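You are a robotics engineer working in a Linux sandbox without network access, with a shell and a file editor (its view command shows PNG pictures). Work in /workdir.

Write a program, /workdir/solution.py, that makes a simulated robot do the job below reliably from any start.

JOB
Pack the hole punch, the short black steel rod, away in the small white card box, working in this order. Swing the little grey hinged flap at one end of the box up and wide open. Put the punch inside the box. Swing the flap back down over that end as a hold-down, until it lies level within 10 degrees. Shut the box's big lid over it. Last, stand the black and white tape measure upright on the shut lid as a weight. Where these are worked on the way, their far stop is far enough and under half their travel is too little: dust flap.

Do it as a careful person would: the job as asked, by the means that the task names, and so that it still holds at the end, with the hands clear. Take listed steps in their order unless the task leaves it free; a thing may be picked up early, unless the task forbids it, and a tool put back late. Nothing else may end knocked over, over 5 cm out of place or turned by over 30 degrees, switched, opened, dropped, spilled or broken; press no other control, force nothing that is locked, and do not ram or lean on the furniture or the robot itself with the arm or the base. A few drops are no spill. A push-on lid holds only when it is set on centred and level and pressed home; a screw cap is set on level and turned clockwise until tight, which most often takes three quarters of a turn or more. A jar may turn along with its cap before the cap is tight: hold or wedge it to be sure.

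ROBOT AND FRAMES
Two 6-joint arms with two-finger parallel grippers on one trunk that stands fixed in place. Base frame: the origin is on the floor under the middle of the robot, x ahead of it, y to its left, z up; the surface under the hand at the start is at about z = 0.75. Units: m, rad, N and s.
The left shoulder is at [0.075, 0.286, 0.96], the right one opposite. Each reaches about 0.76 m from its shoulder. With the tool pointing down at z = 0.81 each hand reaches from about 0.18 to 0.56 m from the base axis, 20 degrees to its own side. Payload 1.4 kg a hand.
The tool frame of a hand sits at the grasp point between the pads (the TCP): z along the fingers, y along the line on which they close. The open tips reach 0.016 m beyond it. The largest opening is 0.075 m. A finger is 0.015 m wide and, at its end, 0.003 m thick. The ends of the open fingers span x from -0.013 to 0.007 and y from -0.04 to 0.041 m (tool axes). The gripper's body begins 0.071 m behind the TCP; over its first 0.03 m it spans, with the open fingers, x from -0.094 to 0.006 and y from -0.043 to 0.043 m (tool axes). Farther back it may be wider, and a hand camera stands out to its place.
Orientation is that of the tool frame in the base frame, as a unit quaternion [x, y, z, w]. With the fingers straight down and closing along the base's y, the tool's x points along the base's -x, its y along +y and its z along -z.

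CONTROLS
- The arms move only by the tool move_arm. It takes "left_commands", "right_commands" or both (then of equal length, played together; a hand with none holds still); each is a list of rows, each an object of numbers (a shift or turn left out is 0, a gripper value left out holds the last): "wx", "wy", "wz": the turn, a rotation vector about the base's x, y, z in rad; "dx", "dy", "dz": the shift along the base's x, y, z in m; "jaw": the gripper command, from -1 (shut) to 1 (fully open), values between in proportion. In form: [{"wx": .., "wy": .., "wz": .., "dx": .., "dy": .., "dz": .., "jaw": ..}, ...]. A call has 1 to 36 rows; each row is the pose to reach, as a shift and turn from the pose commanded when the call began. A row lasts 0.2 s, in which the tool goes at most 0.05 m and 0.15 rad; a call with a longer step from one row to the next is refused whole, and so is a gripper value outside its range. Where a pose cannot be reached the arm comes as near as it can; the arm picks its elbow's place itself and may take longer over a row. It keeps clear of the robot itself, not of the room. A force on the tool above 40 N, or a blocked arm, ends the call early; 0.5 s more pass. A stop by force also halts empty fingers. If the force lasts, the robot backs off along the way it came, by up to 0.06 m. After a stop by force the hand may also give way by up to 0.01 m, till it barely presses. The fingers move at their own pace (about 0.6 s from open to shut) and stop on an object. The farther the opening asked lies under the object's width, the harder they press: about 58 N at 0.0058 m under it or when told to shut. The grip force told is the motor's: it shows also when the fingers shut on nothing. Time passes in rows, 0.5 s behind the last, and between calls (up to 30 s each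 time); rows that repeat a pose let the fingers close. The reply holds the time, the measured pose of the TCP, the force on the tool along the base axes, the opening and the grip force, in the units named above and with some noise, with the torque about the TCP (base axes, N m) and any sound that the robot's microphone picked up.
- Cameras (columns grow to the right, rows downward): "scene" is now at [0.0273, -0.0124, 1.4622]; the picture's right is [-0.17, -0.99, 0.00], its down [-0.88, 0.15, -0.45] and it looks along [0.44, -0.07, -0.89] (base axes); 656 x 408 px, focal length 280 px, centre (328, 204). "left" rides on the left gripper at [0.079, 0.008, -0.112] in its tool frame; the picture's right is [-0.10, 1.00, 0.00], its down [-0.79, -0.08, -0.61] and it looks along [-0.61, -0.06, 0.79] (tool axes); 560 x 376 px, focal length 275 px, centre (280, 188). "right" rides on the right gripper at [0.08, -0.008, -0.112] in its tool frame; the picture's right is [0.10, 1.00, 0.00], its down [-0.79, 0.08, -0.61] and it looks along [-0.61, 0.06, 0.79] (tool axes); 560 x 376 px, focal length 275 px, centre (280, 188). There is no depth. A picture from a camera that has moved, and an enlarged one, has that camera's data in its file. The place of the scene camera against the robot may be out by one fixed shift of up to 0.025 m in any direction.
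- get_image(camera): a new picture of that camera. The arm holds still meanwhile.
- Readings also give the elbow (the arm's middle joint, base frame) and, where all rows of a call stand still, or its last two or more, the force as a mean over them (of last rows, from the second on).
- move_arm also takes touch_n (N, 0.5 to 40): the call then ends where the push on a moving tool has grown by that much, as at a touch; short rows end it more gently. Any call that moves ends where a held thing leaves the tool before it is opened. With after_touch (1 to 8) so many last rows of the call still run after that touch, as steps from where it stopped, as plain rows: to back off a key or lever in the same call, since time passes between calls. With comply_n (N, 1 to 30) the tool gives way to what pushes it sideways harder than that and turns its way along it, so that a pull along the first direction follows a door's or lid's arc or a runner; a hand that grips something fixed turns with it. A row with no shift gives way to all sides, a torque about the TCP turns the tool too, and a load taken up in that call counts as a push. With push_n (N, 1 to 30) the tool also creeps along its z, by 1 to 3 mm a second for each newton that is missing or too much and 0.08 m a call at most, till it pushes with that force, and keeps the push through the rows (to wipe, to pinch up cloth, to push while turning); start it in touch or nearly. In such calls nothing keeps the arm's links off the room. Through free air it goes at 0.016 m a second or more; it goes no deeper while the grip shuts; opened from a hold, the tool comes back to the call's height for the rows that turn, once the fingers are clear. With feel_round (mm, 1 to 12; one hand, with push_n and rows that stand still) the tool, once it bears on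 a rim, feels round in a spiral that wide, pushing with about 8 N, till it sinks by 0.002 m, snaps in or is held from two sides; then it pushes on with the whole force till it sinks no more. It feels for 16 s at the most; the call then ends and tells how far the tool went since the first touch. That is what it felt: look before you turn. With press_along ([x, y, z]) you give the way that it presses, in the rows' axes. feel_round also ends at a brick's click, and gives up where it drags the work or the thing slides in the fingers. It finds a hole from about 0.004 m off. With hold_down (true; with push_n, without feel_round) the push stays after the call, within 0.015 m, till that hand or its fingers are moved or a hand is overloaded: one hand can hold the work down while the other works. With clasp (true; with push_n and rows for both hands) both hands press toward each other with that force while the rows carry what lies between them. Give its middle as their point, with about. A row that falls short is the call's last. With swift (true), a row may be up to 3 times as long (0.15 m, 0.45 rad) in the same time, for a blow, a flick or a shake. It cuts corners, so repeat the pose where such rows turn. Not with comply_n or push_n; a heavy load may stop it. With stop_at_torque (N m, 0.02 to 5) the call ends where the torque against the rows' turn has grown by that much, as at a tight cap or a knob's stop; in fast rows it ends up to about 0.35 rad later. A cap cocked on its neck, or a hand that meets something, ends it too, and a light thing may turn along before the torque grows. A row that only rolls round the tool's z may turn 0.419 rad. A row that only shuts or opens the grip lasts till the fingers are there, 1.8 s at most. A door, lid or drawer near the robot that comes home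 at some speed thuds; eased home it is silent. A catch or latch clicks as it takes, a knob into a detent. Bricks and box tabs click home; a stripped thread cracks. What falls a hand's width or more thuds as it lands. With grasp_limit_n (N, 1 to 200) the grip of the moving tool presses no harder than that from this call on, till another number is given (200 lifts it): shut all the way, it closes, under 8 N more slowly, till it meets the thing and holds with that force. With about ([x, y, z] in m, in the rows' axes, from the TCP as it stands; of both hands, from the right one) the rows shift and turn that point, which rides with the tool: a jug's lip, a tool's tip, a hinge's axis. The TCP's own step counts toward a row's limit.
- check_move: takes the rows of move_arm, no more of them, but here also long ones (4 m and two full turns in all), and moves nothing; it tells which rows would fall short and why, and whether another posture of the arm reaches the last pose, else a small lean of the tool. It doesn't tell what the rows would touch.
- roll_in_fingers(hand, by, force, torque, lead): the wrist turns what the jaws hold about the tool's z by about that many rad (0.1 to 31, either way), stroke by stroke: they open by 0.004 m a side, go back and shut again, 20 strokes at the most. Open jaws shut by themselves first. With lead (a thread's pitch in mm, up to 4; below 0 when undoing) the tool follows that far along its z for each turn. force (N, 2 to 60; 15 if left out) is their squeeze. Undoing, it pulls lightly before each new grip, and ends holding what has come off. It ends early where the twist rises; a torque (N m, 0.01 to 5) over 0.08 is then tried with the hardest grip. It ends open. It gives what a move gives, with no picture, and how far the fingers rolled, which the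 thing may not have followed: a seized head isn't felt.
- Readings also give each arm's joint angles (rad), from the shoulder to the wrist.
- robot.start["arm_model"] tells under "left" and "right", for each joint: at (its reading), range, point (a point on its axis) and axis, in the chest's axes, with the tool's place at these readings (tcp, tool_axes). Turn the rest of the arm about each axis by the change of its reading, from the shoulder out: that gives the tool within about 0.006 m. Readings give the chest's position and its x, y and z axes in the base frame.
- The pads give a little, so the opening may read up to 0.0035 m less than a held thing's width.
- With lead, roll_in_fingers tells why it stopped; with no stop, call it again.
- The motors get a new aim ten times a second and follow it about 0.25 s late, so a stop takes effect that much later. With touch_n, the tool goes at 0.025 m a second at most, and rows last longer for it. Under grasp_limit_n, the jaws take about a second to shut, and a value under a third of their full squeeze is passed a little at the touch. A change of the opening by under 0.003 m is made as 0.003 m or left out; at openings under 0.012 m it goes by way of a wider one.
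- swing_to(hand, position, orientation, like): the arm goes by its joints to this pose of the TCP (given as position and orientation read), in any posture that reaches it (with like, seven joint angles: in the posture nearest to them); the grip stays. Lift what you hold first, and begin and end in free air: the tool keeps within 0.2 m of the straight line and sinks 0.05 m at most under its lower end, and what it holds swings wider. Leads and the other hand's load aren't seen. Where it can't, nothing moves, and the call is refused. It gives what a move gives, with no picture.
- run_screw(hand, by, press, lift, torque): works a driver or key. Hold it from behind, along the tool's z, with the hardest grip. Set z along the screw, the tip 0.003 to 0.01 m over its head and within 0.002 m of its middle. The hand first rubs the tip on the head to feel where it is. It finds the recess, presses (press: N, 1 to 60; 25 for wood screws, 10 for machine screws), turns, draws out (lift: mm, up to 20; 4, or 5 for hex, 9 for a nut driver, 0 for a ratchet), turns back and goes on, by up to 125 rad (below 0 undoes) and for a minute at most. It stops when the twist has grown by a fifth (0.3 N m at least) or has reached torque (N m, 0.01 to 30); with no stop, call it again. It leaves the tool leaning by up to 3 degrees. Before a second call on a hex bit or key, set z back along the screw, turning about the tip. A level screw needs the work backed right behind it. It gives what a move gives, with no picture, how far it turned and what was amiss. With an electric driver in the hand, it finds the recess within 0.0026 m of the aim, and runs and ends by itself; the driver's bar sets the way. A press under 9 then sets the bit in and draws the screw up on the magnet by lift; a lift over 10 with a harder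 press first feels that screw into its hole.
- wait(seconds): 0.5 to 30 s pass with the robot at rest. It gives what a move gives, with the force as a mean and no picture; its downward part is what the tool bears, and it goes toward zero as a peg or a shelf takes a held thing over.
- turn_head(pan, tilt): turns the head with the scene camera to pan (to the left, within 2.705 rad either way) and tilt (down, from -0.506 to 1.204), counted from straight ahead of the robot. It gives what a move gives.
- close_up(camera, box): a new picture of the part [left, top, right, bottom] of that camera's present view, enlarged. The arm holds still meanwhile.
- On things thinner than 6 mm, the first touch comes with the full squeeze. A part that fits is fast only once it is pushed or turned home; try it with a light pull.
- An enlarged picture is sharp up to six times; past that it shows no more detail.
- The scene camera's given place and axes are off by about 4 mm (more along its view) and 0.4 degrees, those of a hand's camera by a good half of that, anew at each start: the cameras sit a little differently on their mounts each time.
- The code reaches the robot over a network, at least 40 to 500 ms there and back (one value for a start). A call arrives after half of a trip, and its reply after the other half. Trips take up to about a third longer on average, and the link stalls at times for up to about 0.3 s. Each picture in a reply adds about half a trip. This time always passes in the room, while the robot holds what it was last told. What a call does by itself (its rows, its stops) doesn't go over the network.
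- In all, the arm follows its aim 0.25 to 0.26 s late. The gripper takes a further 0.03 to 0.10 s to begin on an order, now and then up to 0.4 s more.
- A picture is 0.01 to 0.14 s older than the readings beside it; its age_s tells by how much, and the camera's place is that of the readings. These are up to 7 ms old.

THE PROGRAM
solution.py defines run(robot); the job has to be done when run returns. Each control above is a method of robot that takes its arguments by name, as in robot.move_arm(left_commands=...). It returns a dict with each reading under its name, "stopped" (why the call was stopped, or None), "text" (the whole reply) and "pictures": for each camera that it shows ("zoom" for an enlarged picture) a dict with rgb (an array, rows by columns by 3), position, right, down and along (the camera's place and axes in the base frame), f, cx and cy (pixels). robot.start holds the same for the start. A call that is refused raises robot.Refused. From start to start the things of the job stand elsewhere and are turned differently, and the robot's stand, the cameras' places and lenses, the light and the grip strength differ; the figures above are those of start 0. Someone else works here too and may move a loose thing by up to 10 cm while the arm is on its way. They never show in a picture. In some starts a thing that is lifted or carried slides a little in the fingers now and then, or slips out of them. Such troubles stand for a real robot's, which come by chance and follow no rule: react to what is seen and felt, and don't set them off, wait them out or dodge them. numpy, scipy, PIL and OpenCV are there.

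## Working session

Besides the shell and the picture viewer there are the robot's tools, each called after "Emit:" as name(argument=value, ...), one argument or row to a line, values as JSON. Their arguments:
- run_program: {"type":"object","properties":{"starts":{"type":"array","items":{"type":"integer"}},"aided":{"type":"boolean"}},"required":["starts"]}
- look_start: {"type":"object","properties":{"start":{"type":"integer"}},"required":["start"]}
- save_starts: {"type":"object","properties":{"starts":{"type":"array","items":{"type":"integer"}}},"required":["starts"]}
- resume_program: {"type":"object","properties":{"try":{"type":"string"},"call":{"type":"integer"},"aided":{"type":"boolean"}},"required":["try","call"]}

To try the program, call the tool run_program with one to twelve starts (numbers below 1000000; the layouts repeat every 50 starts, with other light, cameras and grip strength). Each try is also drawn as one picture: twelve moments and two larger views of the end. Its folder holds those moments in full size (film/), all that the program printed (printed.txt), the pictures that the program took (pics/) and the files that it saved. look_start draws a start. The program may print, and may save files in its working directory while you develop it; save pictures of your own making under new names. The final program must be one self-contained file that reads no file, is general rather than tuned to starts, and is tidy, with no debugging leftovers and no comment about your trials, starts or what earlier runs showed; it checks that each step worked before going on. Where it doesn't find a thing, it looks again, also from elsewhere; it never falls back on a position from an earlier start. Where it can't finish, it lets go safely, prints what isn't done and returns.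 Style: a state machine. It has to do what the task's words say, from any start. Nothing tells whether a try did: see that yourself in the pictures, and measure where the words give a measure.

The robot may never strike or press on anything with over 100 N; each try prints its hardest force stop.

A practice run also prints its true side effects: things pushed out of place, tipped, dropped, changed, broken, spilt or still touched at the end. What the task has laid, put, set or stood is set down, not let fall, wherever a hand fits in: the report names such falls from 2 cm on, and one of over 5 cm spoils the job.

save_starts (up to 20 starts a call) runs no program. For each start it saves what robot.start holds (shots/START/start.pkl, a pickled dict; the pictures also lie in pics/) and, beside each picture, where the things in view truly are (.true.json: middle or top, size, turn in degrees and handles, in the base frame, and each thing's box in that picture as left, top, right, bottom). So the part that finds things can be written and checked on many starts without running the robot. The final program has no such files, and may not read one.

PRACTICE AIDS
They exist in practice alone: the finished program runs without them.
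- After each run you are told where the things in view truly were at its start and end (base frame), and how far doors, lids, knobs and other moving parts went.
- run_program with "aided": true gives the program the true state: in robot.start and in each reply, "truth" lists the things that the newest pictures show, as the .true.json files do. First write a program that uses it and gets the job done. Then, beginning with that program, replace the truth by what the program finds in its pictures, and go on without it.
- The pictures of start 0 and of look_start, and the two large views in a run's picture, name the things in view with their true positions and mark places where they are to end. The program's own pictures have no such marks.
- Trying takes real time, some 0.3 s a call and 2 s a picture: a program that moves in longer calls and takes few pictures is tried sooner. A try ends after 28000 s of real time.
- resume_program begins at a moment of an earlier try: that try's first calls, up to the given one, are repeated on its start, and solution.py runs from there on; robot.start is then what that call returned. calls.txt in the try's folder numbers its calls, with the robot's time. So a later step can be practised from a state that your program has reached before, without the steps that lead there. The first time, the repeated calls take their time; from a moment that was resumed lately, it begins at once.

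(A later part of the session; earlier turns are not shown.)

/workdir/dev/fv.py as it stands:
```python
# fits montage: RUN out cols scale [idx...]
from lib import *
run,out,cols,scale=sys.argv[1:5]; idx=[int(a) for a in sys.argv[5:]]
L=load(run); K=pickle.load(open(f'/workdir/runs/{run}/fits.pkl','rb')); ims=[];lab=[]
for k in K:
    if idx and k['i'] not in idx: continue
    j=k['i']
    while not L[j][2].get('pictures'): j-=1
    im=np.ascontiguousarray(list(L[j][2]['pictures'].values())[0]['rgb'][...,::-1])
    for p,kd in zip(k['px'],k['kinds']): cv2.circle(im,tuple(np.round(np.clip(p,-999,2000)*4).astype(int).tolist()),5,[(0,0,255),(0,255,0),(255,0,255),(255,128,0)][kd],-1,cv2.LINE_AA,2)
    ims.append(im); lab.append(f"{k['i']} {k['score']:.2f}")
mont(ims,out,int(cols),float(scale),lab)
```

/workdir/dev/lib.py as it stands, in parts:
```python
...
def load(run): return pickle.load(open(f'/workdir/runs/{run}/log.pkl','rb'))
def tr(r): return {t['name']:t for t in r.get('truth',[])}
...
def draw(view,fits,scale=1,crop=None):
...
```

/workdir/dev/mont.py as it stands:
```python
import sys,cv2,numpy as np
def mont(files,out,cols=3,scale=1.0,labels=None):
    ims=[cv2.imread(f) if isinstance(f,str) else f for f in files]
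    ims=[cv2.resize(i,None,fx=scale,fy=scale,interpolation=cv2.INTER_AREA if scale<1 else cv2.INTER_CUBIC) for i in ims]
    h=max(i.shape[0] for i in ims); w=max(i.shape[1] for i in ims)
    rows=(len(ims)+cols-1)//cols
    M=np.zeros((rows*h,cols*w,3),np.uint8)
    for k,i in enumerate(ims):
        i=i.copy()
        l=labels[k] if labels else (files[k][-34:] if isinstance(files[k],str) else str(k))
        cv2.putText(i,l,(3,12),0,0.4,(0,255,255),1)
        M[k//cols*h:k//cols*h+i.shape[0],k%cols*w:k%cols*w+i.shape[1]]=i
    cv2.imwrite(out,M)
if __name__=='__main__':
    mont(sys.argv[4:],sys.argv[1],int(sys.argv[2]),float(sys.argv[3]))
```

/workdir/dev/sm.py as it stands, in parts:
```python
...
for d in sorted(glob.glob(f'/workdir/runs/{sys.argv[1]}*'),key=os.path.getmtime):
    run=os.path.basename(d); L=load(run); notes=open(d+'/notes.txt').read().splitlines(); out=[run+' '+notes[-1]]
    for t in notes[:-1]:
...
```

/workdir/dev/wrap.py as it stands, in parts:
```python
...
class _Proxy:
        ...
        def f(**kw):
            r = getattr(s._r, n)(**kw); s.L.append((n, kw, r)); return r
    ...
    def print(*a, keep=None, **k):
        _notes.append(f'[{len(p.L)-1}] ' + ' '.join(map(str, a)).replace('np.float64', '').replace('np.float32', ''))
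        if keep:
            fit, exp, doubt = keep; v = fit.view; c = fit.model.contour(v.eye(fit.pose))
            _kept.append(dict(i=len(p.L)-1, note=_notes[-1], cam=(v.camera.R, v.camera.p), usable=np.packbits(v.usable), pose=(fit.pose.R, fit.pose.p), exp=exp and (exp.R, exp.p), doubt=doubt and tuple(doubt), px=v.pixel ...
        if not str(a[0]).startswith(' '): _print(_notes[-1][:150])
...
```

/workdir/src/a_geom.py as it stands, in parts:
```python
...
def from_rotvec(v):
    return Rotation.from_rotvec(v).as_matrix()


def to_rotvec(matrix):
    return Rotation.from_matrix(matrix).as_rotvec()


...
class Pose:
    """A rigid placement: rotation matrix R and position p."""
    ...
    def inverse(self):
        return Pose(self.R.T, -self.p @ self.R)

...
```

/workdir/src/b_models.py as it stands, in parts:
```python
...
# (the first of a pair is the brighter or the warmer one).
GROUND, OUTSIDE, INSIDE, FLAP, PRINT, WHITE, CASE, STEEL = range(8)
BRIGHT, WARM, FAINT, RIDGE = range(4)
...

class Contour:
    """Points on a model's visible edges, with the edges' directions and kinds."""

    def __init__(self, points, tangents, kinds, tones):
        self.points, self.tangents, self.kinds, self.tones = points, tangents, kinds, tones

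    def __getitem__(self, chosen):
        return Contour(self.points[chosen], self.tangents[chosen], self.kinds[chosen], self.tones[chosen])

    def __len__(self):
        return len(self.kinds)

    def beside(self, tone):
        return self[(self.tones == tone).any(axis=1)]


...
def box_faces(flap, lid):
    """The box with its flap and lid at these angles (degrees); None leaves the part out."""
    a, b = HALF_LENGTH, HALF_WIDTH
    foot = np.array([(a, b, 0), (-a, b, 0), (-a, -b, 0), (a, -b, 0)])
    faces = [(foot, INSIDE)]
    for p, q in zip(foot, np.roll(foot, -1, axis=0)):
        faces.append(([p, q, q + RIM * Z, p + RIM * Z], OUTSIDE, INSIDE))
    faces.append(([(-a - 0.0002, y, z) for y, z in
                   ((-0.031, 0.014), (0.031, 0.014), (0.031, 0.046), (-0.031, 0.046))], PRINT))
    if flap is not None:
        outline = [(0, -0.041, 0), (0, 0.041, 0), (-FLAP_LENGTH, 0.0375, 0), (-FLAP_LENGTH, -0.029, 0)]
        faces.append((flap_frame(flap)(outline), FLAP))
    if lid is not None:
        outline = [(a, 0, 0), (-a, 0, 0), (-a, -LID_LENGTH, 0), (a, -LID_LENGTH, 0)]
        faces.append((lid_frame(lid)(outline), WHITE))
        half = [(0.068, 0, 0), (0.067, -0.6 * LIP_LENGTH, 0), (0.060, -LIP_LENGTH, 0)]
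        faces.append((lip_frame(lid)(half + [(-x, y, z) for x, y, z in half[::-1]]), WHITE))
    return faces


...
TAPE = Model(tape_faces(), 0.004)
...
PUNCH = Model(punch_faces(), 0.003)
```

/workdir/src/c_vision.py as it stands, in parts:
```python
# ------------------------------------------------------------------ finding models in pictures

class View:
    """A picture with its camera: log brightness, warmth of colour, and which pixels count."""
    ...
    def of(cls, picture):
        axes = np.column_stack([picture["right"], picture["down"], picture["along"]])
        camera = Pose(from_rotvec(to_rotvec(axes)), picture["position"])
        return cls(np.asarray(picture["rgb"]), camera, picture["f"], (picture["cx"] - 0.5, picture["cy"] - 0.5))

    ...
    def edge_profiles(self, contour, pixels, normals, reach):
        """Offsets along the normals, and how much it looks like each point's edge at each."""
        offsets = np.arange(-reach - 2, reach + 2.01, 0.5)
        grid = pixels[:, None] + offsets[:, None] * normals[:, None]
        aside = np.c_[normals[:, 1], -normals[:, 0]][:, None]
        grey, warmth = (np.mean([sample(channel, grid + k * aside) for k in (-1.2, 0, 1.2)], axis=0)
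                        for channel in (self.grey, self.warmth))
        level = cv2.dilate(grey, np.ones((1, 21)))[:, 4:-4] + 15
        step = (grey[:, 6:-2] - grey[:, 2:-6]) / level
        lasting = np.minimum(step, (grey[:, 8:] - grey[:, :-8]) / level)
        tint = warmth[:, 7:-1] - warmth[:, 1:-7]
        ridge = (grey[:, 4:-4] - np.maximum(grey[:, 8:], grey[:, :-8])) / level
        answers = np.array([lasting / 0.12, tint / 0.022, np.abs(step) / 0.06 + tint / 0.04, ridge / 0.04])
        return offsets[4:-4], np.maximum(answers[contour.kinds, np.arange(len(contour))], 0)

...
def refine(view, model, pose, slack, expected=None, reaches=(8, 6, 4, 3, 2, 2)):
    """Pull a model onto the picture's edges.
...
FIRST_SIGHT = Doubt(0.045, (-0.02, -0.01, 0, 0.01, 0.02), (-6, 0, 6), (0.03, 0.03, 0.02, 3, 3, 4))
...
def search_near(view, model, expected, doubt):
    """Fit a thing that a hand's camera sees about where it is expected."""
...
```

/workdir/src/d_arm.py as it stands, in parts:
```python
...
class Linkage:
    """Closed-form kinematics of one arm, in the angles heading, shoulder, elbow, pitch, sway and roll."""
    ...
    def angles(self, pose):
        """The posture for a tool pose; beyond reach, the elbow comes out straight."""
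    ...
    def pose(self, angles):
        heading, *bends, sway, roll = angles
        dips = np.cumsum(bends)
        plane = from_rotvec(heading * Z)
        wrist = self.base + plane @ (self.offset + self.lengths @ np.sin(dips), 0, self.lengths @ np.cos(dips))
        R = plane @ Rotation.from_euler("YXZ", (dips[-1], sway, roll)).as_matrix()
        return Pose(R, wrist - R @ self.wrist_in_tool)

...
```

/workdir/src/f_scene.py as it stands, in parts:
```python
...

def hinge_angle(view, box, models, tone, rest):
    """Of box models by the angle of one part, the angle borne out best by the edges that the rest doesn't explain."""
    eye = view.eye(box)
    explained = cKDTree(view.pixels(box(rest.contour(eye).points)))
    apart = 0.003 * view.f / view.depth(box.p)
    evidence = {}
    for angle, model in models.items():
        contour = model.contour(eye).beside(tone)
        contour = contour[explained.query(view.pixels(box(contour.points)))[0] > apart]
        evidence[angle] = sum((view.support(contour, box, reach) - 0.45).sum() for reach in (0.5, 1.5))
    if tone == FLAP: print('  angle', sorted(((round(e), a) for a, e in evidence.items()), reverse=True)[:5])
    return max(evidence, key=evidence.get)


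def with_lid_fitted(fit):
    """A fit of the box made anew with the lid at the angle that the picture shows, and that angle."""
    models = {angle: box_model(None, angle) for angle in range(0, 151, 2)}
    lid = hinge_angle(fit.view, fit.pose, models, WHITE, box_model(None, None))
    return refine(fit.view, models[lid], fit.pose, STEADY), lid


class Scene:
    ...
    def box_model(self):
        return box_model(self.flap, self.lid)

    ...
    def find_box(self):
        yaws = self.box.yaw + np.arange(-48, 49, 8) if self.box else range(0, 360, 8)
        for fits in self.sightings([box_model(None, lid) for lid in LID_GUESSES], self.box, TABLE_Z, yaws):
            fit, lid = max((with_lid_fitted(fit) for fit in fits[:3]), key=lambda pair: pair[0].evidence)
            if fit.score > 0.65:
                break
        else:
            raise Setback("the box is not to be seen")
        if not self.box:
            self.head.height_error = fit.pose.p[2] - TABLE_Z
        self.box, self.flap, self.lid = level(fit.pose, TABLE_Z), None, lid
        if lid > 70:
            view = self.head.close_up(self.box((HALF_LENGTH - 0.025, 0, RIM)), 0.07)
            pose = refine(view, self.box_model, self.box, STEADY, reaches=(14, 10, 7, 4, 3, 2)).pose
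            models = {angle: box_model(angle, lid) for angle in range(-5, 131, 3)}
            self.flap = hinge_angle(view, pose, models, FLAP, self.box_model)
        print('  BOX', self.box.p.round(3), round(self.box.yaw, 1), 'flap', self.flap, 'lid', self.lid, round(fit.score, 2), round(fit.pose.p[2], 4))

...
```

Emit:
run_program(
  starts=[14,0,33],
  aided=true,
)

```text
start 14: the program ran to its end; ended at 245 s after 182 calls; force stops 0; side effects: none; picture: runs/010_start14/film.png
truly, at the start (base frame, m): dust flap middle [0.368, -0.088, 0.812], turned to -0.0 degrees (shut -5.0, open 130.0); hole punch middle [0.382, -0.227, 0.756], turned 0.0 degrees; small white box top [0.372, -0.034, 0.753], turned -96.0 degrees; box lid middle [0.436, -0.041, 0.86], turned to 110.0 degrees (shut 0.0, open 150.0); tape measure middle [0.401, 0.314, 0.783], turned 161.0 degrees; small box middle [0.372, -0.034, 0.781], turned -96.0 degrees; wrist strap tab middle [0.55, 0.057, 0.753], turned -90.0 degrees; strap end middle [0.55, 0.024, 0.752], turned to 0.0 degrees (shut -70.0, open 70.0); marking pen middle [0.313, 0.4, 0.755], turned -90.0 degrees; new wrist strap middle [0.55, -0.066, 0.752]; polish sponge middle [0.555, -0.34, 0.766]
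truly, at the end (base frame, m): dust flap middle [0.367, -0.092, 0.811], turned to -5.0 degrees (shut -5.0, open 130.0); box lid middle [0.365, -0.037, 0.813], turned to -0.0 degrees (shut 0.0, open 150.0); tape measure middle [0.37, -0.038, 0.849], turned -173.0 degrees; small box middle [0.372, -0.038, 0.781], turned -98.0 degrees; marking pen middle [0.313, 0.4, 0.755], turned -90.0 degrees; polish sponge middle [0.555, -0.34, 0.766]
truly, parts that move: dust flap turns from -5 (shut) to 130 (open) degrees: -0 at the start, -5 to 130 on the way, -5 at the end; box lid turns from 0 (shut) to 150 (open) degrees: 110 at the start, -0 to 110.3 on the way, -0 at the end; strap end turns from -70 (shut) to 70 (open) degrees: 0 at the start, 0 to 0 on the way, 0 at the end; pouch mouth turns from 0 (shut) to 26 (open) degrees: -0 at the start, -0 to -0 on the way, -0 at the end; zip slider slides from 0 (shut) to 127 (open) mm: 0 at the start, 0 to 0 on the way, 0 at the end
[144] TAKE_TAPE: the tape measure is not to be seen
[180] TAKE_TAPE: the tape measure is not to be seen

start 0: the program ran to its end; ended at 172 s after 110 calls; force stops 0; side effects: none; picture: runs/010_start0/film.png
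truly, at the start (base frame, m): dust flap middle [0.373, -0.028, 0.812], turned to -0.0 degrees (shut -5.0, open 130.0); hole punch middle [0.382, -0.277, 0.756], turned 0.0 degrees; small white box top [0.424, -0.009, 0.753], turned -162.0 degrees; box lid middle [0.444, -0.07, 0.86], turned to 110.0 degrees (shut 0.0, open 150.0); tape measure middle [0.386, 0.259, 0.783], turned 147.0 degrees; small box middle [0.424, -0.009, 0.781], turned -162.0 degrees; new wrist strap middle [0.55, -0.116, 0.752]; marking pen middle [0.313, 0.35, 0.755], turned -90.0 degrees; wrist strap tab middle [0.55, 0.007, 0.753], turned -90.0 degrees; polish sponge middle [0.555, -0.39, 0.766]
truly, at the end (base frame, m): dust flap middle [0.378, -0.027, 0.811], turned to -5.0 degrees (shut -5.0, open 130.0); box lid middle [0.427, -0.001, 0.813], turned to -0.0 degrees (shut 0.0, open 150.0); tape measure middle [0.428, -0.004, 0.849], turned -177.0 degrees; small box middle [0.429, -0.008, 0.781], turned -162.0 degrees; marking pen middle [0.313, 0.35, 0.755], turned -90.0 degrees; polish sponge middle [0.555, -0.39, 0.766]; strapless pouch middle [0.588, 0.458, 0.776], turned -87.0 degrees
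truly, parts that move: dust flap turns from -5 (shut) to 130 (open) degrees: -0 at the start, -5 to 123.5 on the way, -5 at the end; box lid turns from 0 (shut) to 150 (open) degrees: 110 at the start, -0 to 111.9 on the way, -0 at the end; pouch mouth turns from 0 (shut) to 26 (open) degrees: -0 at the start, -0 to -0 on the way, -0 at the end; strap end turns from -70 (shut) to 70 (open) degrees: 0 at the start, 0 to 0 on the way, 0 at the end

start 33: the program ran to its end; ended at 99 s after 67 calls; force stops 0; side effects: punch is still touched; picture: runs/010_start33/film.png
truly, at the start (base frame, m): dust flap middle [0.537, -0.079, 0.812], turned to -0.0 degrees (shut -5.0, open 130.0); hole punch middle [0.432, -0.228, 0.756], turned 0.0 degrees; small white box top [0.523, -0.027, 0.753], turned -78.0 degrees; box lid middle [0.586, -0.013, 0.86], turned to 110.0 degrees (shut 0.0, open 150.0); tape measure middle [0.498, 0.4, 0.783], turned 170.0 degrees; small box middle [0.523, -0.027, 0.781], turned -78.0 degrees; new wrist strap middle [0.6, -0.066, 0.752]; marking pen middle [0.363, 0.4, 0.755], turned -90.0 degrees; wrist strap tab middle [0.6, 0.057, 0.753], turned -90.0 degrees; polish sponge middle [0.605, -0.34, 0.766]
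truly, at the end (base frame, m): dust flap middle [0.539, -0.097, 0.824], turned to 130.0 degrees (shut -5.0, open 130.0); hole punch middle [0.434, -0.225, 0.777], turned 7.0 degrees; small white box top [0.544, -0.014, 0.755], turned -95.0 degrees; box lid middle [0.612, -0.023, 0.86], turned to 115.3 degrees (shut 0.0, open 150.0); tape measure middle [0.498, 0.4, 0.783], turned 170.0 degrees; small box middle [0.544, -0.015, 0.783], turned -95.0 degrees; polish sponge middle [0.605, -0.34, 0.766]; new wrist strap middle [0.6, -0.065, 0.752]; polish tin middle [0.7, -0.36, 0.759], turned -90.0 degrees; marking pen middle [0.363, 0.4, 0.755], turned -90.0 degrees; wrist strap tab middle [0.6, 0.058, 0.753], turned -90.0 degrees; key fob blank middle [0.86, -0.29, 0.752], turned -7.0 degrees; key fob blank middle [0.86, -0.345, 0.752], turned -6.0 degrees
truly, parts that move: dust flap turns from -5 (shut) to 130 (open) degrees: -0 at the start, -0 to 130 on the way, 130 at the end; box lid turns from 0 (shut) to 150 (open) degrees: 110 at the start, 110 to 115.3 on the way, 115.3 at the end; pouch mouth turns from 0 (shut) to 26 (open) degrees: -0 at the start, -0 to -0 on the way, -0 at the end; strap end turns from -70 (shut) to 70 (open) degrees: -0.1 at the start, -0.1 to 0.1 on the way, 0.1 at the end
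[56] LAY_PUNCH: the right arm stopped: right hand out of reach, approached as far as the arm can
[60] LAY_PUNCH: the right arm stopped: right hand out of reach, approached as far as the arm can
[64] LAY_PUNCH: the right arm stopped: right hand out of reach, approached as far as the arm can
[67] not done
```

```bash
cd /workdir && python3 dev/sm.py 010
```

```text
010_start33 real 111 cpu 12 f1 l110 s.87 [-0.0 110.0 [523,-27] -78] 
 8 RAISE_FLAP l1.0 (6mm 1d .92) (3mm 0d .72) f55 l110 s.86 [56.6 110.0 [524,-29] -78] 
 19 OPEN_FLAP r0.98 (17mm 3d .85) (6mm 0d .74) (1mm 0d .73) f127 l110 s.83 [125.5 110.0 [526,-28] -78] 
 37 TAKE_PUNCH r1.0 (15mm 1d .94) (3mm 0d .93) low6.4T low6.5T 
 53 LAY_PUNCH (8mm 6d .71) LAY_PUNCH: the right arm stopped: right hand out of reach, approached as far as the arm can 
 56 RECOVER f127 l110 s.83 [125.5 110.0 [526,-28] -78] 
 59 LAY_PUNCH LAY_PUNCH: the right arm stopped: right hand out of reach, approached as far as the arm can 
 60 RECOVER f85 l102 s.82 [130.0 112.7 [547,-28] -99] 
 63 LAY_PUNCH LAY_PUNCH: the right arm stopped: right hand out of reach, approached as far as the arm can 
 64 RECOVER f130 l116 s.85 [130.0 115.3 [544,-15] -95] 
 67 GIVE_UP not done
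010_start0 real 168 cpu 13 f4 l110 s.9 [-0.0 110.0 [424,-9] -162] 
 8 RAISE_FLAP l1.0 (11mm 2d .81) (4mm 0d .82) f64 l110 s.89 [65.5 110.0 [424,-9] -162] 
 18 OPEN_FLAP l0.98 (11mm 2d .88) (5mm 0d .85) f124 l110 s.95 [123.4 110.1 [429,-8] -162] 
 33 TAKE_PUNCH r1.0 (9mm 0d .95) (3mm 0d .93) low4.9T low4.8T 
 48 LAY_PUNCH (6mm 4d .7) (7mm 2d .77) (3mm 1d .78) low14.8T dark 0.000928 0.9857549857549858 f124 l110 s.96 [123.4 110.1 [429,-8] -162] 
 63 CLOSE_FLAP l1.0 (10mm 3d .85) (6mm 1d .87) f-2 l110 s.9 [-5.0 110.1 [429,-8] -162] 
 74 SHUT_LID r0.83 (15mm 2d .95) (4mm 0d .67) fNone l0 s.98 [-5.0 1.7 [429,-8] -162] 
 86 TAKE_TAPE l1.0 (8mm 2d .95) (2mm 0d .94) 
 97 STAND_TAPE (11mm 0d .98) (2mm 0d .98) low0.8T fNone l0 s.98 [-5.0 -0.0 [429,-8] -162]
010_start14 real 255 cpu 38 f-2 l110 s.97 [-0.0 110.0 [372,-34] -96] 
 8 RAISE_FLAP l1.0 (12mm 3d .89) (4mm 0d .85) f64 l110 s.97 [63.7 110.0 [372,-39] -96] 
 17 OPEN_FLAP r0.92 (12mm 4d .87) (7mm 1d .82) (1mm 1d .83) f130 l110 s.89 [130.0 110.3 [372,-38] -98] 
 32 TAKE_PUNCH r1.0 (8mm 3d .94) (1mm 0d .94) low2.8T 
 46 LAY_PUNCH (9mm 2d .82) (13mm 1d .91) (0mm 0d .93) low-0.3T dark 0.0005639999999999999 0.9857549857549858 f130 l110 s.91 [130.0 110.3 [372,-38] -98] 
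 62 CLOSE_FLAP r0.98 (6mm 3d .71) (5mm 1d .63) f-5 l110 s.98 [-5.0 110.3 [372,-38] -98] 
 72 SHUT_LID r0.91 (10mm 4d .89) (4mm 0d .97) (0mm 0d .97) fNone l0 s.98 [-5.0 -0.0 [372,-38] -98] 
 86 TAKE_TAPE l1.0 (11mm 3d .94) (1mm 0d .93) 
 95 STAND_TAPE (6mm 2d .97) (1mm 0d .96) low15.3T low10.2T low5.5T fNone l0 s.94 [-5.0 -0.0 [372,-38] -98] 
 111 TAKE_TAPE TAKE_TAPE: the tape measure is not to be seen 
 144 RECOVER fNone l0 s.94 [-5.0 -0.0 [372,-38] -98] 
 146 TAKE_TAPE TAKE_TAPE: the tape measure is not to be seen 
 180 RECOVER fNone l0 s.94 [-5.0 -0.0 [372,-38] -98]
```

```bash
cd /workdir && python3 dev/tl.py 010_start33 52 64 | cut -c1-330; python3 dev/tl.py 010_start14 99 111 | sed 's/stopped in row \([0-9]*\).*along as the tool got.*}/STOP\1/' | cut -c1-200;  python3 dev/tl.py 010_start0 40 60 | sed 's/stopped in row \([0-9]*\).*along as the tool got.*}/STOP\1/'| cut -c1-200; python3 dev/fv.py 010_start14 dev/a.png 4 0.8 48 50 97 111;  python3 dev/fv.py 010_start0 dev/b.png 4 0.8 50 52 54 110; python3 dev/fv.py 010_start33 dev/c.png 4 0.8 55 12 23 62; python3 -c "
import cv2,sys; sys.path.insert(0,'dev')
from mont import mont
mont([cv2.imread(f'dev/{x}.png') for x in 'abc'],'dev/m1.png',1,1)"
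```

```text
52 r t77.2 n4 [0.438,-0.225,0.77] e[-3,-1,-1] F[-2,-2,0] g9.7/57   punch=([0.435,-0.227,0.756],-5.0,88)
53 r t78.2 n2 [0.43,-0.225,0.78] e[-6,-2,-8] F[4,0,-4] g9.7/57   punch=([0.427,-0.228,0.765],-6.0,88)
   [53]  STATE LAY_PUNCH
54 r t81.4 n13 [0.537,-0.02,0.881] e[-1,0,-2] F[7,4,0] g9.7/58   punch=([0.537,-0.03,0.861],-22.0,78)
55 get_image right punch=([0.537,-0.03,0.86],-22.0,78)
   [55]   align right [-1.6  7.7 -2.3] [1.9 5.3 0.9] 0.71 0.61
56 r t82.6 n3 [0.539,-0.019,0.864] e[-11,-2,19] F[-5,-2,0] g9.7/57  {'right hand out of reach,approached as far as the arm can': "row 2 (row 2: the arm can't take that pose from this posture; short by 0.012 m and 0.087 rad)"} punch=([0.527,-0.033,0.835],-21.0,80)
   [56] LAY_PUNCH: the right arm stopped: right hand out of reach, approached as far as the arm can
   [56]  STATE RECOVER
57 r t85.6 n12 [0.448,-0.221,0.803] e[1,-2,-2] F[9,1,-4] g9.7/57   punch=([0.444,-0.221,0.789],12.0,92)
   [58]   examine [ 0.52  -0.024  0.75 ] -77 0.83
59 close_up scene punch=([0.444,-0.221,0.788],12.0,92)
   [59]   angle [(28, 127), (14, 124), (5, 130), (0, 76), (0, 73)]
   [59]   BOX [ 0.52  -0.024  0.75 ] -77.3 flap 127 lid 110 0.83 0.7502
   [59]  STATE LAY_PUNCH
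60 r t88.9 n12 [0.552,-0.069,0.885] e[2,-51,5] F[-6,-3,0] g9.7/57  {'right hand out of reach,approached as far as the arm can': "row 10 (row 10: the arm can't take that pose from this posture; short by 0.009 m and 0.017 rad)"} punch=([0.531,-0.085,0.843],-23.0,80)
   [60] LAY_PUNCH: the right arm stopped: right hand out of reach, approached as far as the arm can
   [60]  STATE RECOVER
61 r t91.5 n10 [0.441,-0.222,0.792] e[-6,-2,-14] F[7,2,-2] g9.7/57   box=([0.547,-0.028,0.784],-99.0,2) flap=130.0 lid=112.7 punch=([0.438,-0.223,0.778],6.0,90)
   [62]   examine [ 0.539 -0.025  0.756] -100 0.71
   [63]   angle [(0, 94), (0, 91), (0, 88), (0, 85), (-6, 130)]
   [63]   BOX [ 0.542 -0.025  0.75 ] -100.6 flap 85 lid 102 0.82 0.7506
   [63]  STATE LAY_PUNCH
64 r t95.3 n13 [0.554,-0.073,0.889] e[-6,-52,9] F[-6,-4,-1] g9.7/58  {'right hand out of reach,approached as far as the arm can': 'row 11 (row 11: joint 4 at its end (1 is at the shoulder); short by 0.016 m and 0.017 rad)'} box=([0.546,-0.024,0.784],-101.0,2) flap=118.4 punch=([0.534,-0.089,0.848],-23.0,80)
   [64] LAY_PUNCH: the right arm stopped: right hand out of reach, approached as far as the arm can
   [64]  STATE RECOVER
   [99]   align left [ 0.9 -0.   0.1] [-0.   0.  -0.1] 0.96 0.84
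100 l t142.7 n1 [0.364,-0.034,0.866] e[-5,3,-17] F[-1,-2,-2] g31.8/54  
101 l t143.5 n1 [0.368,-0.036,0.88] e[-4,3,-15] F[-5,4,-5] g31.8/54   measure=([0.369,-0.037,0.868],-173.0,2)
102 l t144.3 n1 [0.369,-0.037,0.885] e[-4,3,-12] F[-3,3,-4] g31.8/54   measure=([0.37,-0.038,0.873],-173.0,2)
103 l t145.5 n3 [0.37,-0.039,0.874] e[-2,2,-6] F[0,0,-1] g31.8/54   measure=([0.371,-0.039,0.863],-173.0,2)
104 l t146.5 n7 [0.371,-0.039,0.873] e[-2,2,13] F[2,-2,0] g31.8/54 STOP2 measure=([0.372,-0.039,0.861],-173.0,2)
   [104]   lower 16.4 15.3 True [2.0, -2.2, -0.3]
105 l t147.4 n10 [0.37,-0.038,0.868] e[1,-1,22] F[1,-1,-2] g31.8/54 STOP2 measure=([0.371,-0.038,0.857],-173.0,2)
   [105]   lower 15.3 10.2 True [1.4, -1.1, -1.7]
106 l t148.3 n8 [0.37,-0.038,0.864] e[1,0,18] F[2,-1,-1] g31.8/54 STOP2 measure=([0.371,-0.038,0.852],-173.0,2)
   [106]   lower 10.2 5.5 True [1.6, -0.9, -1.3]
107 l t149.9 n4 [0.371,-0.039,0.863] e[1,-1,0] F[2,-2,-1] g75.0/0   measure=([0.37,-0.038,0.849],-173.0,1)
108 l t151.2 n4 [0.37,-0.038,0.904] e[1,-1,-4] F[0,-1,-2] g75.0/0  
   [108]  STATE CHECK
109 l t155.8 n20 [0.191,0.479,1.03] e[6,0,6] F[3,3,3] g75.0/0  
   [110]   examine [ 0.374 -0.036  0.751] -98 0.94
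   [110]   BOX [ 0.374 -0.036  0.75 ] -98.1 flap None lid 0 0.94 0.751
   [111]   examine [ 0.374 -0.038  0.814] -175 0.58
   [111]  STATE TAKE_TAPE
   [40]   align right [1.6 2.3 1.3] [-0.  -0.  -0.3] 0.93 1.0
41 r t71.7 n1 [0.379,-0.282,0.789] e[1,-2,3] F[-1,0,1] g39.9/0  
42 r t72.5 n1 [0.38,-0.281,0.788] e[2,-2,4] F[2,0,2] g39.9/0  
43 r t73.7 n3 [0.381,-0.28,0.771] e[3,-2,4] F[0,-1,2] g39.9/0  
44 r t75.1 n7 [0.382,-0.281,0.766] e[4,-2,19] F[0,-1,0] g39.9/0 STOP4
   [44]   lower 9.7 4.9 True [-0.1, -0.7, 0.2]
45 r t76.3 n6 [0.381,-0.281,0.766] e[3,-1,17] F[-1,0,0] g39.9/0 STOP3
   [45]   lower 4.9 4.8 True [-1.1, 0.1, -0.2]
46 r t77.1 n1 [0.381,-0.281,0.766] e[0,1,-2] F[2,0,-2] g39.9/0  
47 r t78.7 n4 [0.38,-0.281,0.766] e[-1,0,-2] F[0,1,0] g9.6/58   punch=([0.382,-0.277,0.756],-1.0,88)
48 r t79.8 n2 [0.374,-0.28,0.78] e[-5,0,-6] F[1,0,-3] g9.6/58   punch=([0.375,-0.277,0.77],0.0,89)
   [48]  STATE LAY_PUNCH
49 r t84.3 n19 [0.417,-0.006,0.882] e[0,-1,1] F[-7,-6,-3] g9.6/58   punch=([0.416,-0.005,0.868],-105.0,73)
   [50]   align right [ 4.8  0.6 -3.2] [3.9 1.7 0.8] 0.7 0.77
51 r t85.8 n3 [0.425,-0.012,0.837] e[-2,2,-7] F[7,6,-2] g9.6/58   punch=([0.424,-0.009,0.824],-81.0,86)
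   [52]   align right [-5.9  2.5 -2.5] [-1.8  0.6  0.2] 0.77 0.37
53 r t86.9 n1 [0.421,-0.012,0.838] e[-1,-4,-3] F[-1,-2,-1] g9.6/58   punch=([0.422,-0.01,0.826],-81.0,86)
   [54]   align right [-2.8  0.8 -1.2] [-1.   0.3  0.4] 0.78 0.4
55 r t87.9 n1 [0.42,-0.006,0.843] e[0,0,3] F[-4,-4,0] g9.6/58   punch=([0.421,-0.004,0.831],-80.0,86)
56 r t91.1 n13 [0.422,-0.004,0.773] e[2,1,6] F[0,0,5] g9.6/58   punch=([0.423,-0.002,0.76],-80.0,86)
57 r t92.4 n7 [0.422,-0.004,0.773] e[2,2,27] F[2,2,0] g9.6/58 STOP3 punch=([0.423,-0.002,0.76],-79.0,86)
   [57]   lower 14.4 14.8 True [1.6, 2.4, 0.2]
58 r t94.0 n4 [0.421,-0.004,0.773] e[0,0,0] F[1,2,1] g21.6/0   punch=([0.423,-0.001,0.76],-74.0,88)
59 r t96.4 n9 [0.417,-0.006,0.878] e[-2,-1,3] F[-9,-5,-1] g21.6/0  
   [60]   dark 0.000928 0.9857549857549858
   [60]  STATE CHECK
```

View /workdir/dev/m1.png

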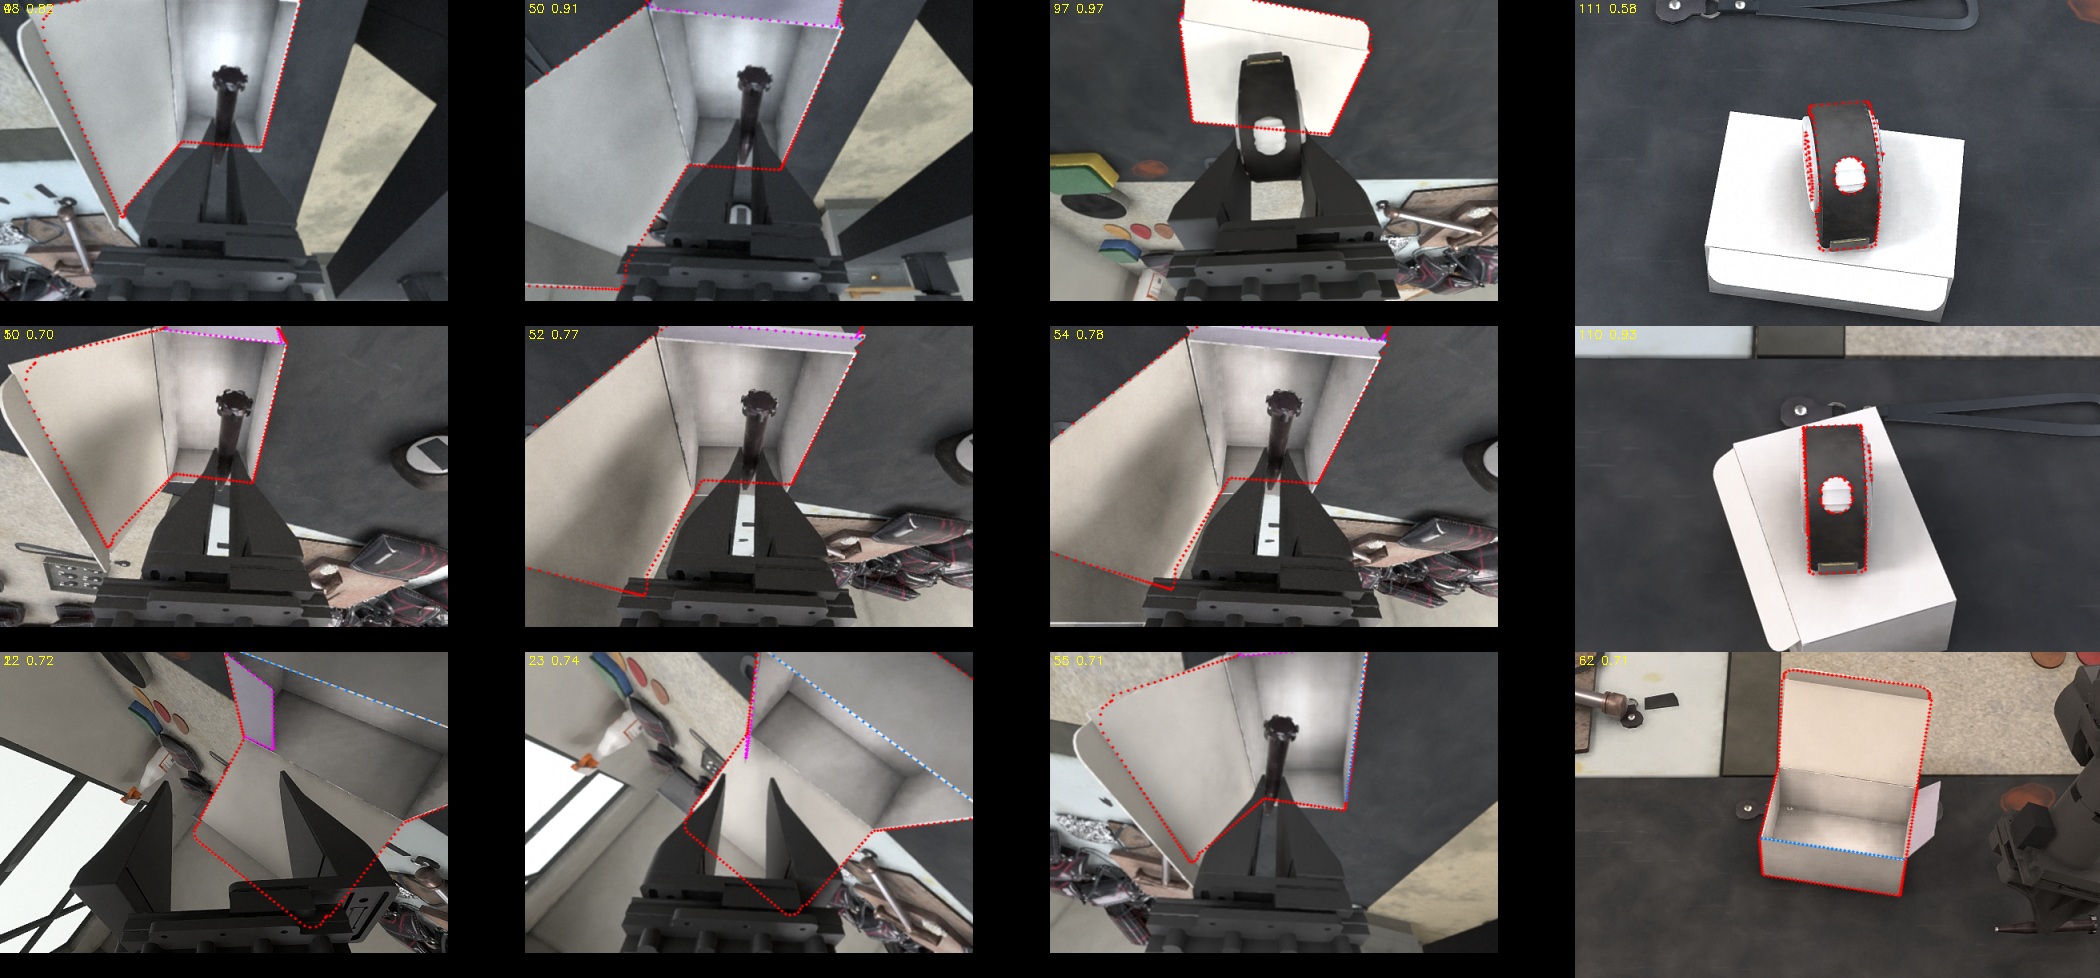

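```bash
cd /workdir && cat > dev/t8.py <<'E'
from lib import *
for run in ['010_start33','010_start0','010_start14']:
    L=load(run); st=L[0][2]; K={s:Linkage(st['arm_model'][s],st['chest position']) for s in('left','right')}
    if run=='010_start33': print(K['right'].low,K['right'].high)
    last=None
    for i,(n,kw,r) in enumerate(L):
        if n!='move_arm': continue
        h='left' if 'left_commands' in kw else 'right'; g=r[h+'_finger_gap']
        if r[h+'_grip_force']<20 or g<0.005: continue
        T=tr(r); t=T.get('hole punch' if g<0.02 else 'tape measure')
        if not t: continue
        P=Pose(Rotation.from_quat(r[h+'_orientation']).as_matrix(),r[h+'_position'])
        if last is not None and np.linalg.norm(P.p-last)<0.02: continue
        last=P.p
        print(run,i,h[0],(1000*P.inverse()(t['centre'])).round(),K[h].angles(P).round(2),np.round(r[h+'_joint angles'],2)[[1,3,4]])
E
python3 dev/t8.py
```

```text
[-2.583  -1.5359  0.25   -1.2958 -1.5359 -2.0593] [3.0195 2.0595 2.8143 1.776  1.5359 2.0597]
010_start33 52 r [ 7.  3. 13.] [ 0.15  0.65  1.58  0.88 -0.35 -1.46] [0.65 1.82 0.63]
010_start33 54 r [13.  4. 17.] [ 0.59  1.09  0.33  1.42 -0.03 -0.99] [1.09 0.57 1.18]
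010_start33 57 r [ 6.  3. 13.] [ 0.12  0.68  1.38  1.13 -0.43 -1.51] [0.69 1.61 0.89]
010_start33 60 r [26. 26. 34.] [ 0.45  1.19  0.09  1.63 -0.2  -1.13] [1.19 0.34 1.39]
010_start33 61 r [ 7.  2. 12.] [ 0.14  0.71  1.39  1.12 -0.41 -1.49] [0.71 1.62 0.88]
010_start33 64 r [25. 25. 33.] [ 0.45  1.19  0.08  1.64 -0.19 -1.14] [1.18 0.34 1.39]
010_start33 65 r [ 7.  2. 12.] [ 0.14  0.72  1.38  1.15 -0.4  -1.51] [0.72 1.62 0.91]
010_start0 47 r [-0. -2. 11.] [ 0.02  0.49  1.88  0.78 -0.34 -1.61] [0.49 2.12 0.54]
010_start0 49 r [ 2.  1. 14.] [0.67 0.93 0.61 1.52 0.03 0.36] [0.93 0.85 1.28]
010_start0 51 r [ 4.  2. 13.] [0.65 0.69 1.22 0.9  0.04 0.34] [0.69 1.46 0.66]
010_start0 56 r [ 2.  1. 13.] [0.68 0.82 1.27 0.74 0.08 0.35] [0.82 1.5  0.5 ]
010_start0 96 l [5. 2. 7.] [-0.14  0.45  1.82  0.7   0.09  0.41] [0.45 2.05 0.46]
010_start0 98 l [ 4.  3. 12.] [-0.68  0.9   0.65  1.48 -0.09 -0.73] [0.9  0.89 1.24]
010_start0 104 l [ 5.  2. 12.] [-0.66  0.94  0.63  1.45 -0.09 -0.72] [0.94 0.87 1.21]
010_start14 45 r [ 2.  3. 11.] [ 0.17  0.51  1.84  0.75 -0.35 -1.5 ] [0.51 2.08 0.51]
010_start14 47 r [ 2.  1. 13.] [ 0.74  0.63  1.11  1.32 -0.07 -0.73] [0.63 1.35 1.08]
010_start14 49 r [ 2.  3. 12.] [ 0.65  0.52  1.48  0.92 -0.28 -0.8 ] [0.52 1.72 0.68]
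010_start14 55 r [ 3.  2. 11.] [ 0.64  0.62  1.55  0.73 -0.28 -0.81] [0.62 1.79 0.49]
010_start14 94 l [0. 1. 9.] [0.03 0.48 1.77 0.71 0.07 0.3 ] [0.48 2.01 0.47]
010_start14 96 l [ 1. -1. 12.] [-0.8   0.78  0.86  1.42 -0.12 -0.98] [0.78 1.1  1.18]
010_start14 106 l [ 0. -0. 12.] [-0.79  0.79  0.93  1.31 -0.11 -0.97] [0.79 1.18 1.07]
```

```bash
cd /workdir && python3 - <<'E'
p='src/b_models.py'; s=open(p).read()
a=s.index('GROUND, OUTSIDE'); b=s.index('class Contour')
s=s[:a]+'''GROUND, PRINT, CASE, STEEL, OUTSIDE, INSIDE, FLAP, WHITE, LIP = range(9)
BRIGHT, WARM, FAINT, RIDGE, SEAM = range(5)
EDGE_KINDS = {**dict.fromkeys(product((OUTSIDE, INSIDE, FLAP, WHITE, LIP), (GROUND, PRINT, CASE, STEEL)), BRIGHT),
              **dict.fromkeys(product((CASE, STEEL), (GROUND,)), WARM),
              **dict.fromkeys(product((OUTSIDE, INSIDE, WHITE, LIP), (FLAP,)), FAINT),
              **dict.fromkeys(product((WHITE, LIP), (OUTSIDE, INSIDE)), SEAM),
              (WHITE, LIP): SEAM, (OUTSIDE, INSIDE): RIDGE}


'''+s[b:]
s=s.replace('''    def beside(self, tone):
        return self[(self.tones == tone).any(axis=1)]''','''    def beside(self, *tones):
        return self[np.isin(self.tones, tones).any(axis=1)]''')
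s=s.replace("half[::-1]]), WHITE))","half[::-1]]), LIP))")
open(p,'w').write(s)
p='src/c_vision.py'; s=open(p).read()
s=s.replace('''        answers = np.array([lasting / 0.12, tint / 0.022, np.abs(step) / 0.06 + tint / 0.04, ridge / 0.04])
''','''        groove = (np.minimum(grey[:, 8:], grey[:, :-8]) - grey[:, 4:-4]) / level
        seam = np.maximum.reduce([np.abs(step), ridge, groove]).clip(max=0.12)
        answers = np.array([lasting / 0.12, tint / 0.022, np.abs(step) / 0.06 + tint / 0.04, ridge / 0.04, seam / 0.05])
''')
open(p,'w').write(s)
p='src/f_scene.py'; s=open(p).read()
s=s.replace("def hinge_angle(view, box, models, tone, rest)","def hinge_angle(view, box, models, tones, rest)").replace(".beside(tone)",".beside(*tones)").replace("if tone == FLAP","if FLAP in tones").replace("models, WHITE, box_model","models, (WHITE, LIP), box_model").replace("models, FLAP, self","models, (FLAP,), self")
open(p,'w').write(s)
E
cat > dev/al.py <<'E'
# offline re-run of hand-camera aligns
from lib import *
def cases(pat):
    for d in sorted(glob.glob(f'/workdir/runs/{pat}*')):
        run=os.path.basename(d); L=load(run); K=pickle.load(open(d+'/fits.pkl','rb')); notes=open(d+'/notes.txt').read().splitlines()[:-1]
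        for k in K:
            if not k['doubt']: continue
            for t in notes:
                if t==k['note']: break
                w=t.split()[1:]
                if w[0]=='STATE': state=w[1]
                if w[0]=='BOX': j=w.index('flap'); fl=eval(w[j+1]),int(w[j+3])
            m={'TAKE_PUNCH':PUNCH,'TAKE_TAPE':TAPE}.get(state) or box_model(*fl)
            v=View.of(list(L[k['i']][2]['pictures'].values())[0]); v.camera=Pose(*k['cam']); v.usable=np.unpackbits(k['usable'])[:v.grey.size].reshape(v.grey.shape)
            yield run,k['i'],state,v,m,Pose(*k['exp']),k['doubt'][0]>0.03,Pose(*k['pose'])
if __name__=='__main__':
    rng=np.random.default_rng(0); ims=[];lab=[]; n=0; tt=0
    for run,i,state,v,m,exp,first,old in cases(sys.argv[1]):
        if m in(PUNCH,TAPE) or not first: continue
        t0=time.time(); f=search_near(v,m,exp,FIRST_SIGHT); tt+=time.time()-t0; n+=1
        best=f
        for _ in range(25):
            c=best.pose(m.centre); S=from_rotvec(rng.normal(size=3)*0.03); p=Pose(S@best.pose.R,c+S@(best.pose.p-c)+rng.normal(size=3)*0.004)
            g=refine(v,m,p,FIRST_SIGHT.slack,exp,(16,12,9,6,4,3,2,2))
            if g.evidence>best.evidence: best=g
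        d=np.linalg.norm(best.pose((0.04,0,0.06))-f.pose((0.04,0,0.06)))
        if d>0.002 or len(sys.argv)>2: print(run,i,state,round(f.score,2),round(best.score,2),round(f.evidence),round(best.evidence),round(d*1000,1),np.degrees(to_rotvec(best.pose.R@exp.R.T)).round(1))
        if d>0.002 or best.score<0.75: ims+=[draw(v,[(m,f.pose)]),draw(v,[(m,best.pose)])]; lab+=[f'{run[9:]} {i}','best']
    print(n,tt/n)
    if ims: mont(ims[:16],'dev/m1.png',4,0.85,lab[:16])
E
python3 dev/al.py 010 all
```

```text
010_start0 10 RAISE_FLAP 0.82 0.82 106 106 0.0 [-0.7  1.   1.2]
010_start0 20 OPEN_FLAP 0.87 0.87 93 93 0.0 [-1.1  1.   0.7]
010_start0 50 LAY_PUNCH 0.65 0.76 30 55 11.3 [-0.6  0.4  0.5]Traceback (most recent call last):
  File "/workdir/dev/al.py", line 28, in <module>
    if d>0.002 or best.score<0.75: ims+=[draw(v,[(m,f.pose)]),draw(v,[(m,best.pose)])]; lab+=[f'{run[9:]} {i}','best']
                                         ~~~~^^^^^^^^^^^^^^^^
  File "/workdir/dev/lib.py", line 20, in draw
    cv2.circle(im,tuple(np.round(((np.clip(p,-999,2000)+.5)*scale-.5)*4).astype(int).tolist()),4,[(0,0,255),(0,255,0),(255,0,255),(255,128,0)][k],-1,cv2.LINE_AA,2)
                                                                                                 ~~~~~~~~~~~~~~~~~~~~~~~~~~~~~~~~~~~~~~~~~~~~~^^^
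IndexError: list index out of range
```

```bash
cd /workdir && sed -i 's/(255,128,0)\]/(255,128,0),(0,200,255)]/' dev/lib.py dev/fv.py && python3 dev/al.py 010 all
```

```text
010_start0 10 RAISE_FLAP 0.82 0.82 106 106 0.0 [-0.7  1.   1.2]
010_start0 20 OPEN_FLAP 0.87 0.87 93 93 0.0 [-1.1  1.   0.7]
010_start0 50 LAY_PUNCH 0.65 0.76 30 55 11.3 [-0.6  0.4  0.5]
010_start0 65 CLOSE_FLAP 0.79 0.79 71 71 0.0 [-1.4  1.1  0.7]
010_start0 76 SHUT_LID 0.95 0.95 117 117 0.0 [-1.3 -0.7  0.3]
010_start0 99 STAND_TAPE 0.94 0.94 64 64 0.0 [2.5 1.  0.5]
010_start14 10 RAISE_FLAP 0.89 0.89 139 139 0.0 [-2.   2.8  1.4]
010_start14 19 OPEN_FLAP 0.81 0.81 80 80 0.0 [-1.6  3.7  1.9]
010_start14 48 LAY_PUNCH 0.75 0.75 43 43 0.1 [0.5 1.1 1.2]
010_start14 64 CLOSE_FLAP 0.73 0.73 62 62 0.0 [-0.9  0.8  3.5]
010_start14 74 SHUT_LID 0.86 0.86 91 91 0.0 [-0.6  1.8  3.2]
010_start14 97 STAND_TAPE 0.82 0.87 56 73 7.2 [-3.8  4.7 -1.1]
010_start33 10 RAISE_FLAP 0.9 0.9 142 142 0.0 [-0.7  1.3 -1.4]
010_start33 21 OPEN_FLAP 0.8 0.8 83 83 0.0 [ 2.2 -0.5 -0.5]
010_start33 55 LAY_PUNCH 0.69 0.75 39 52 6.7 [-1.4  3.5  1. ]
15 0.07529722849527995
```

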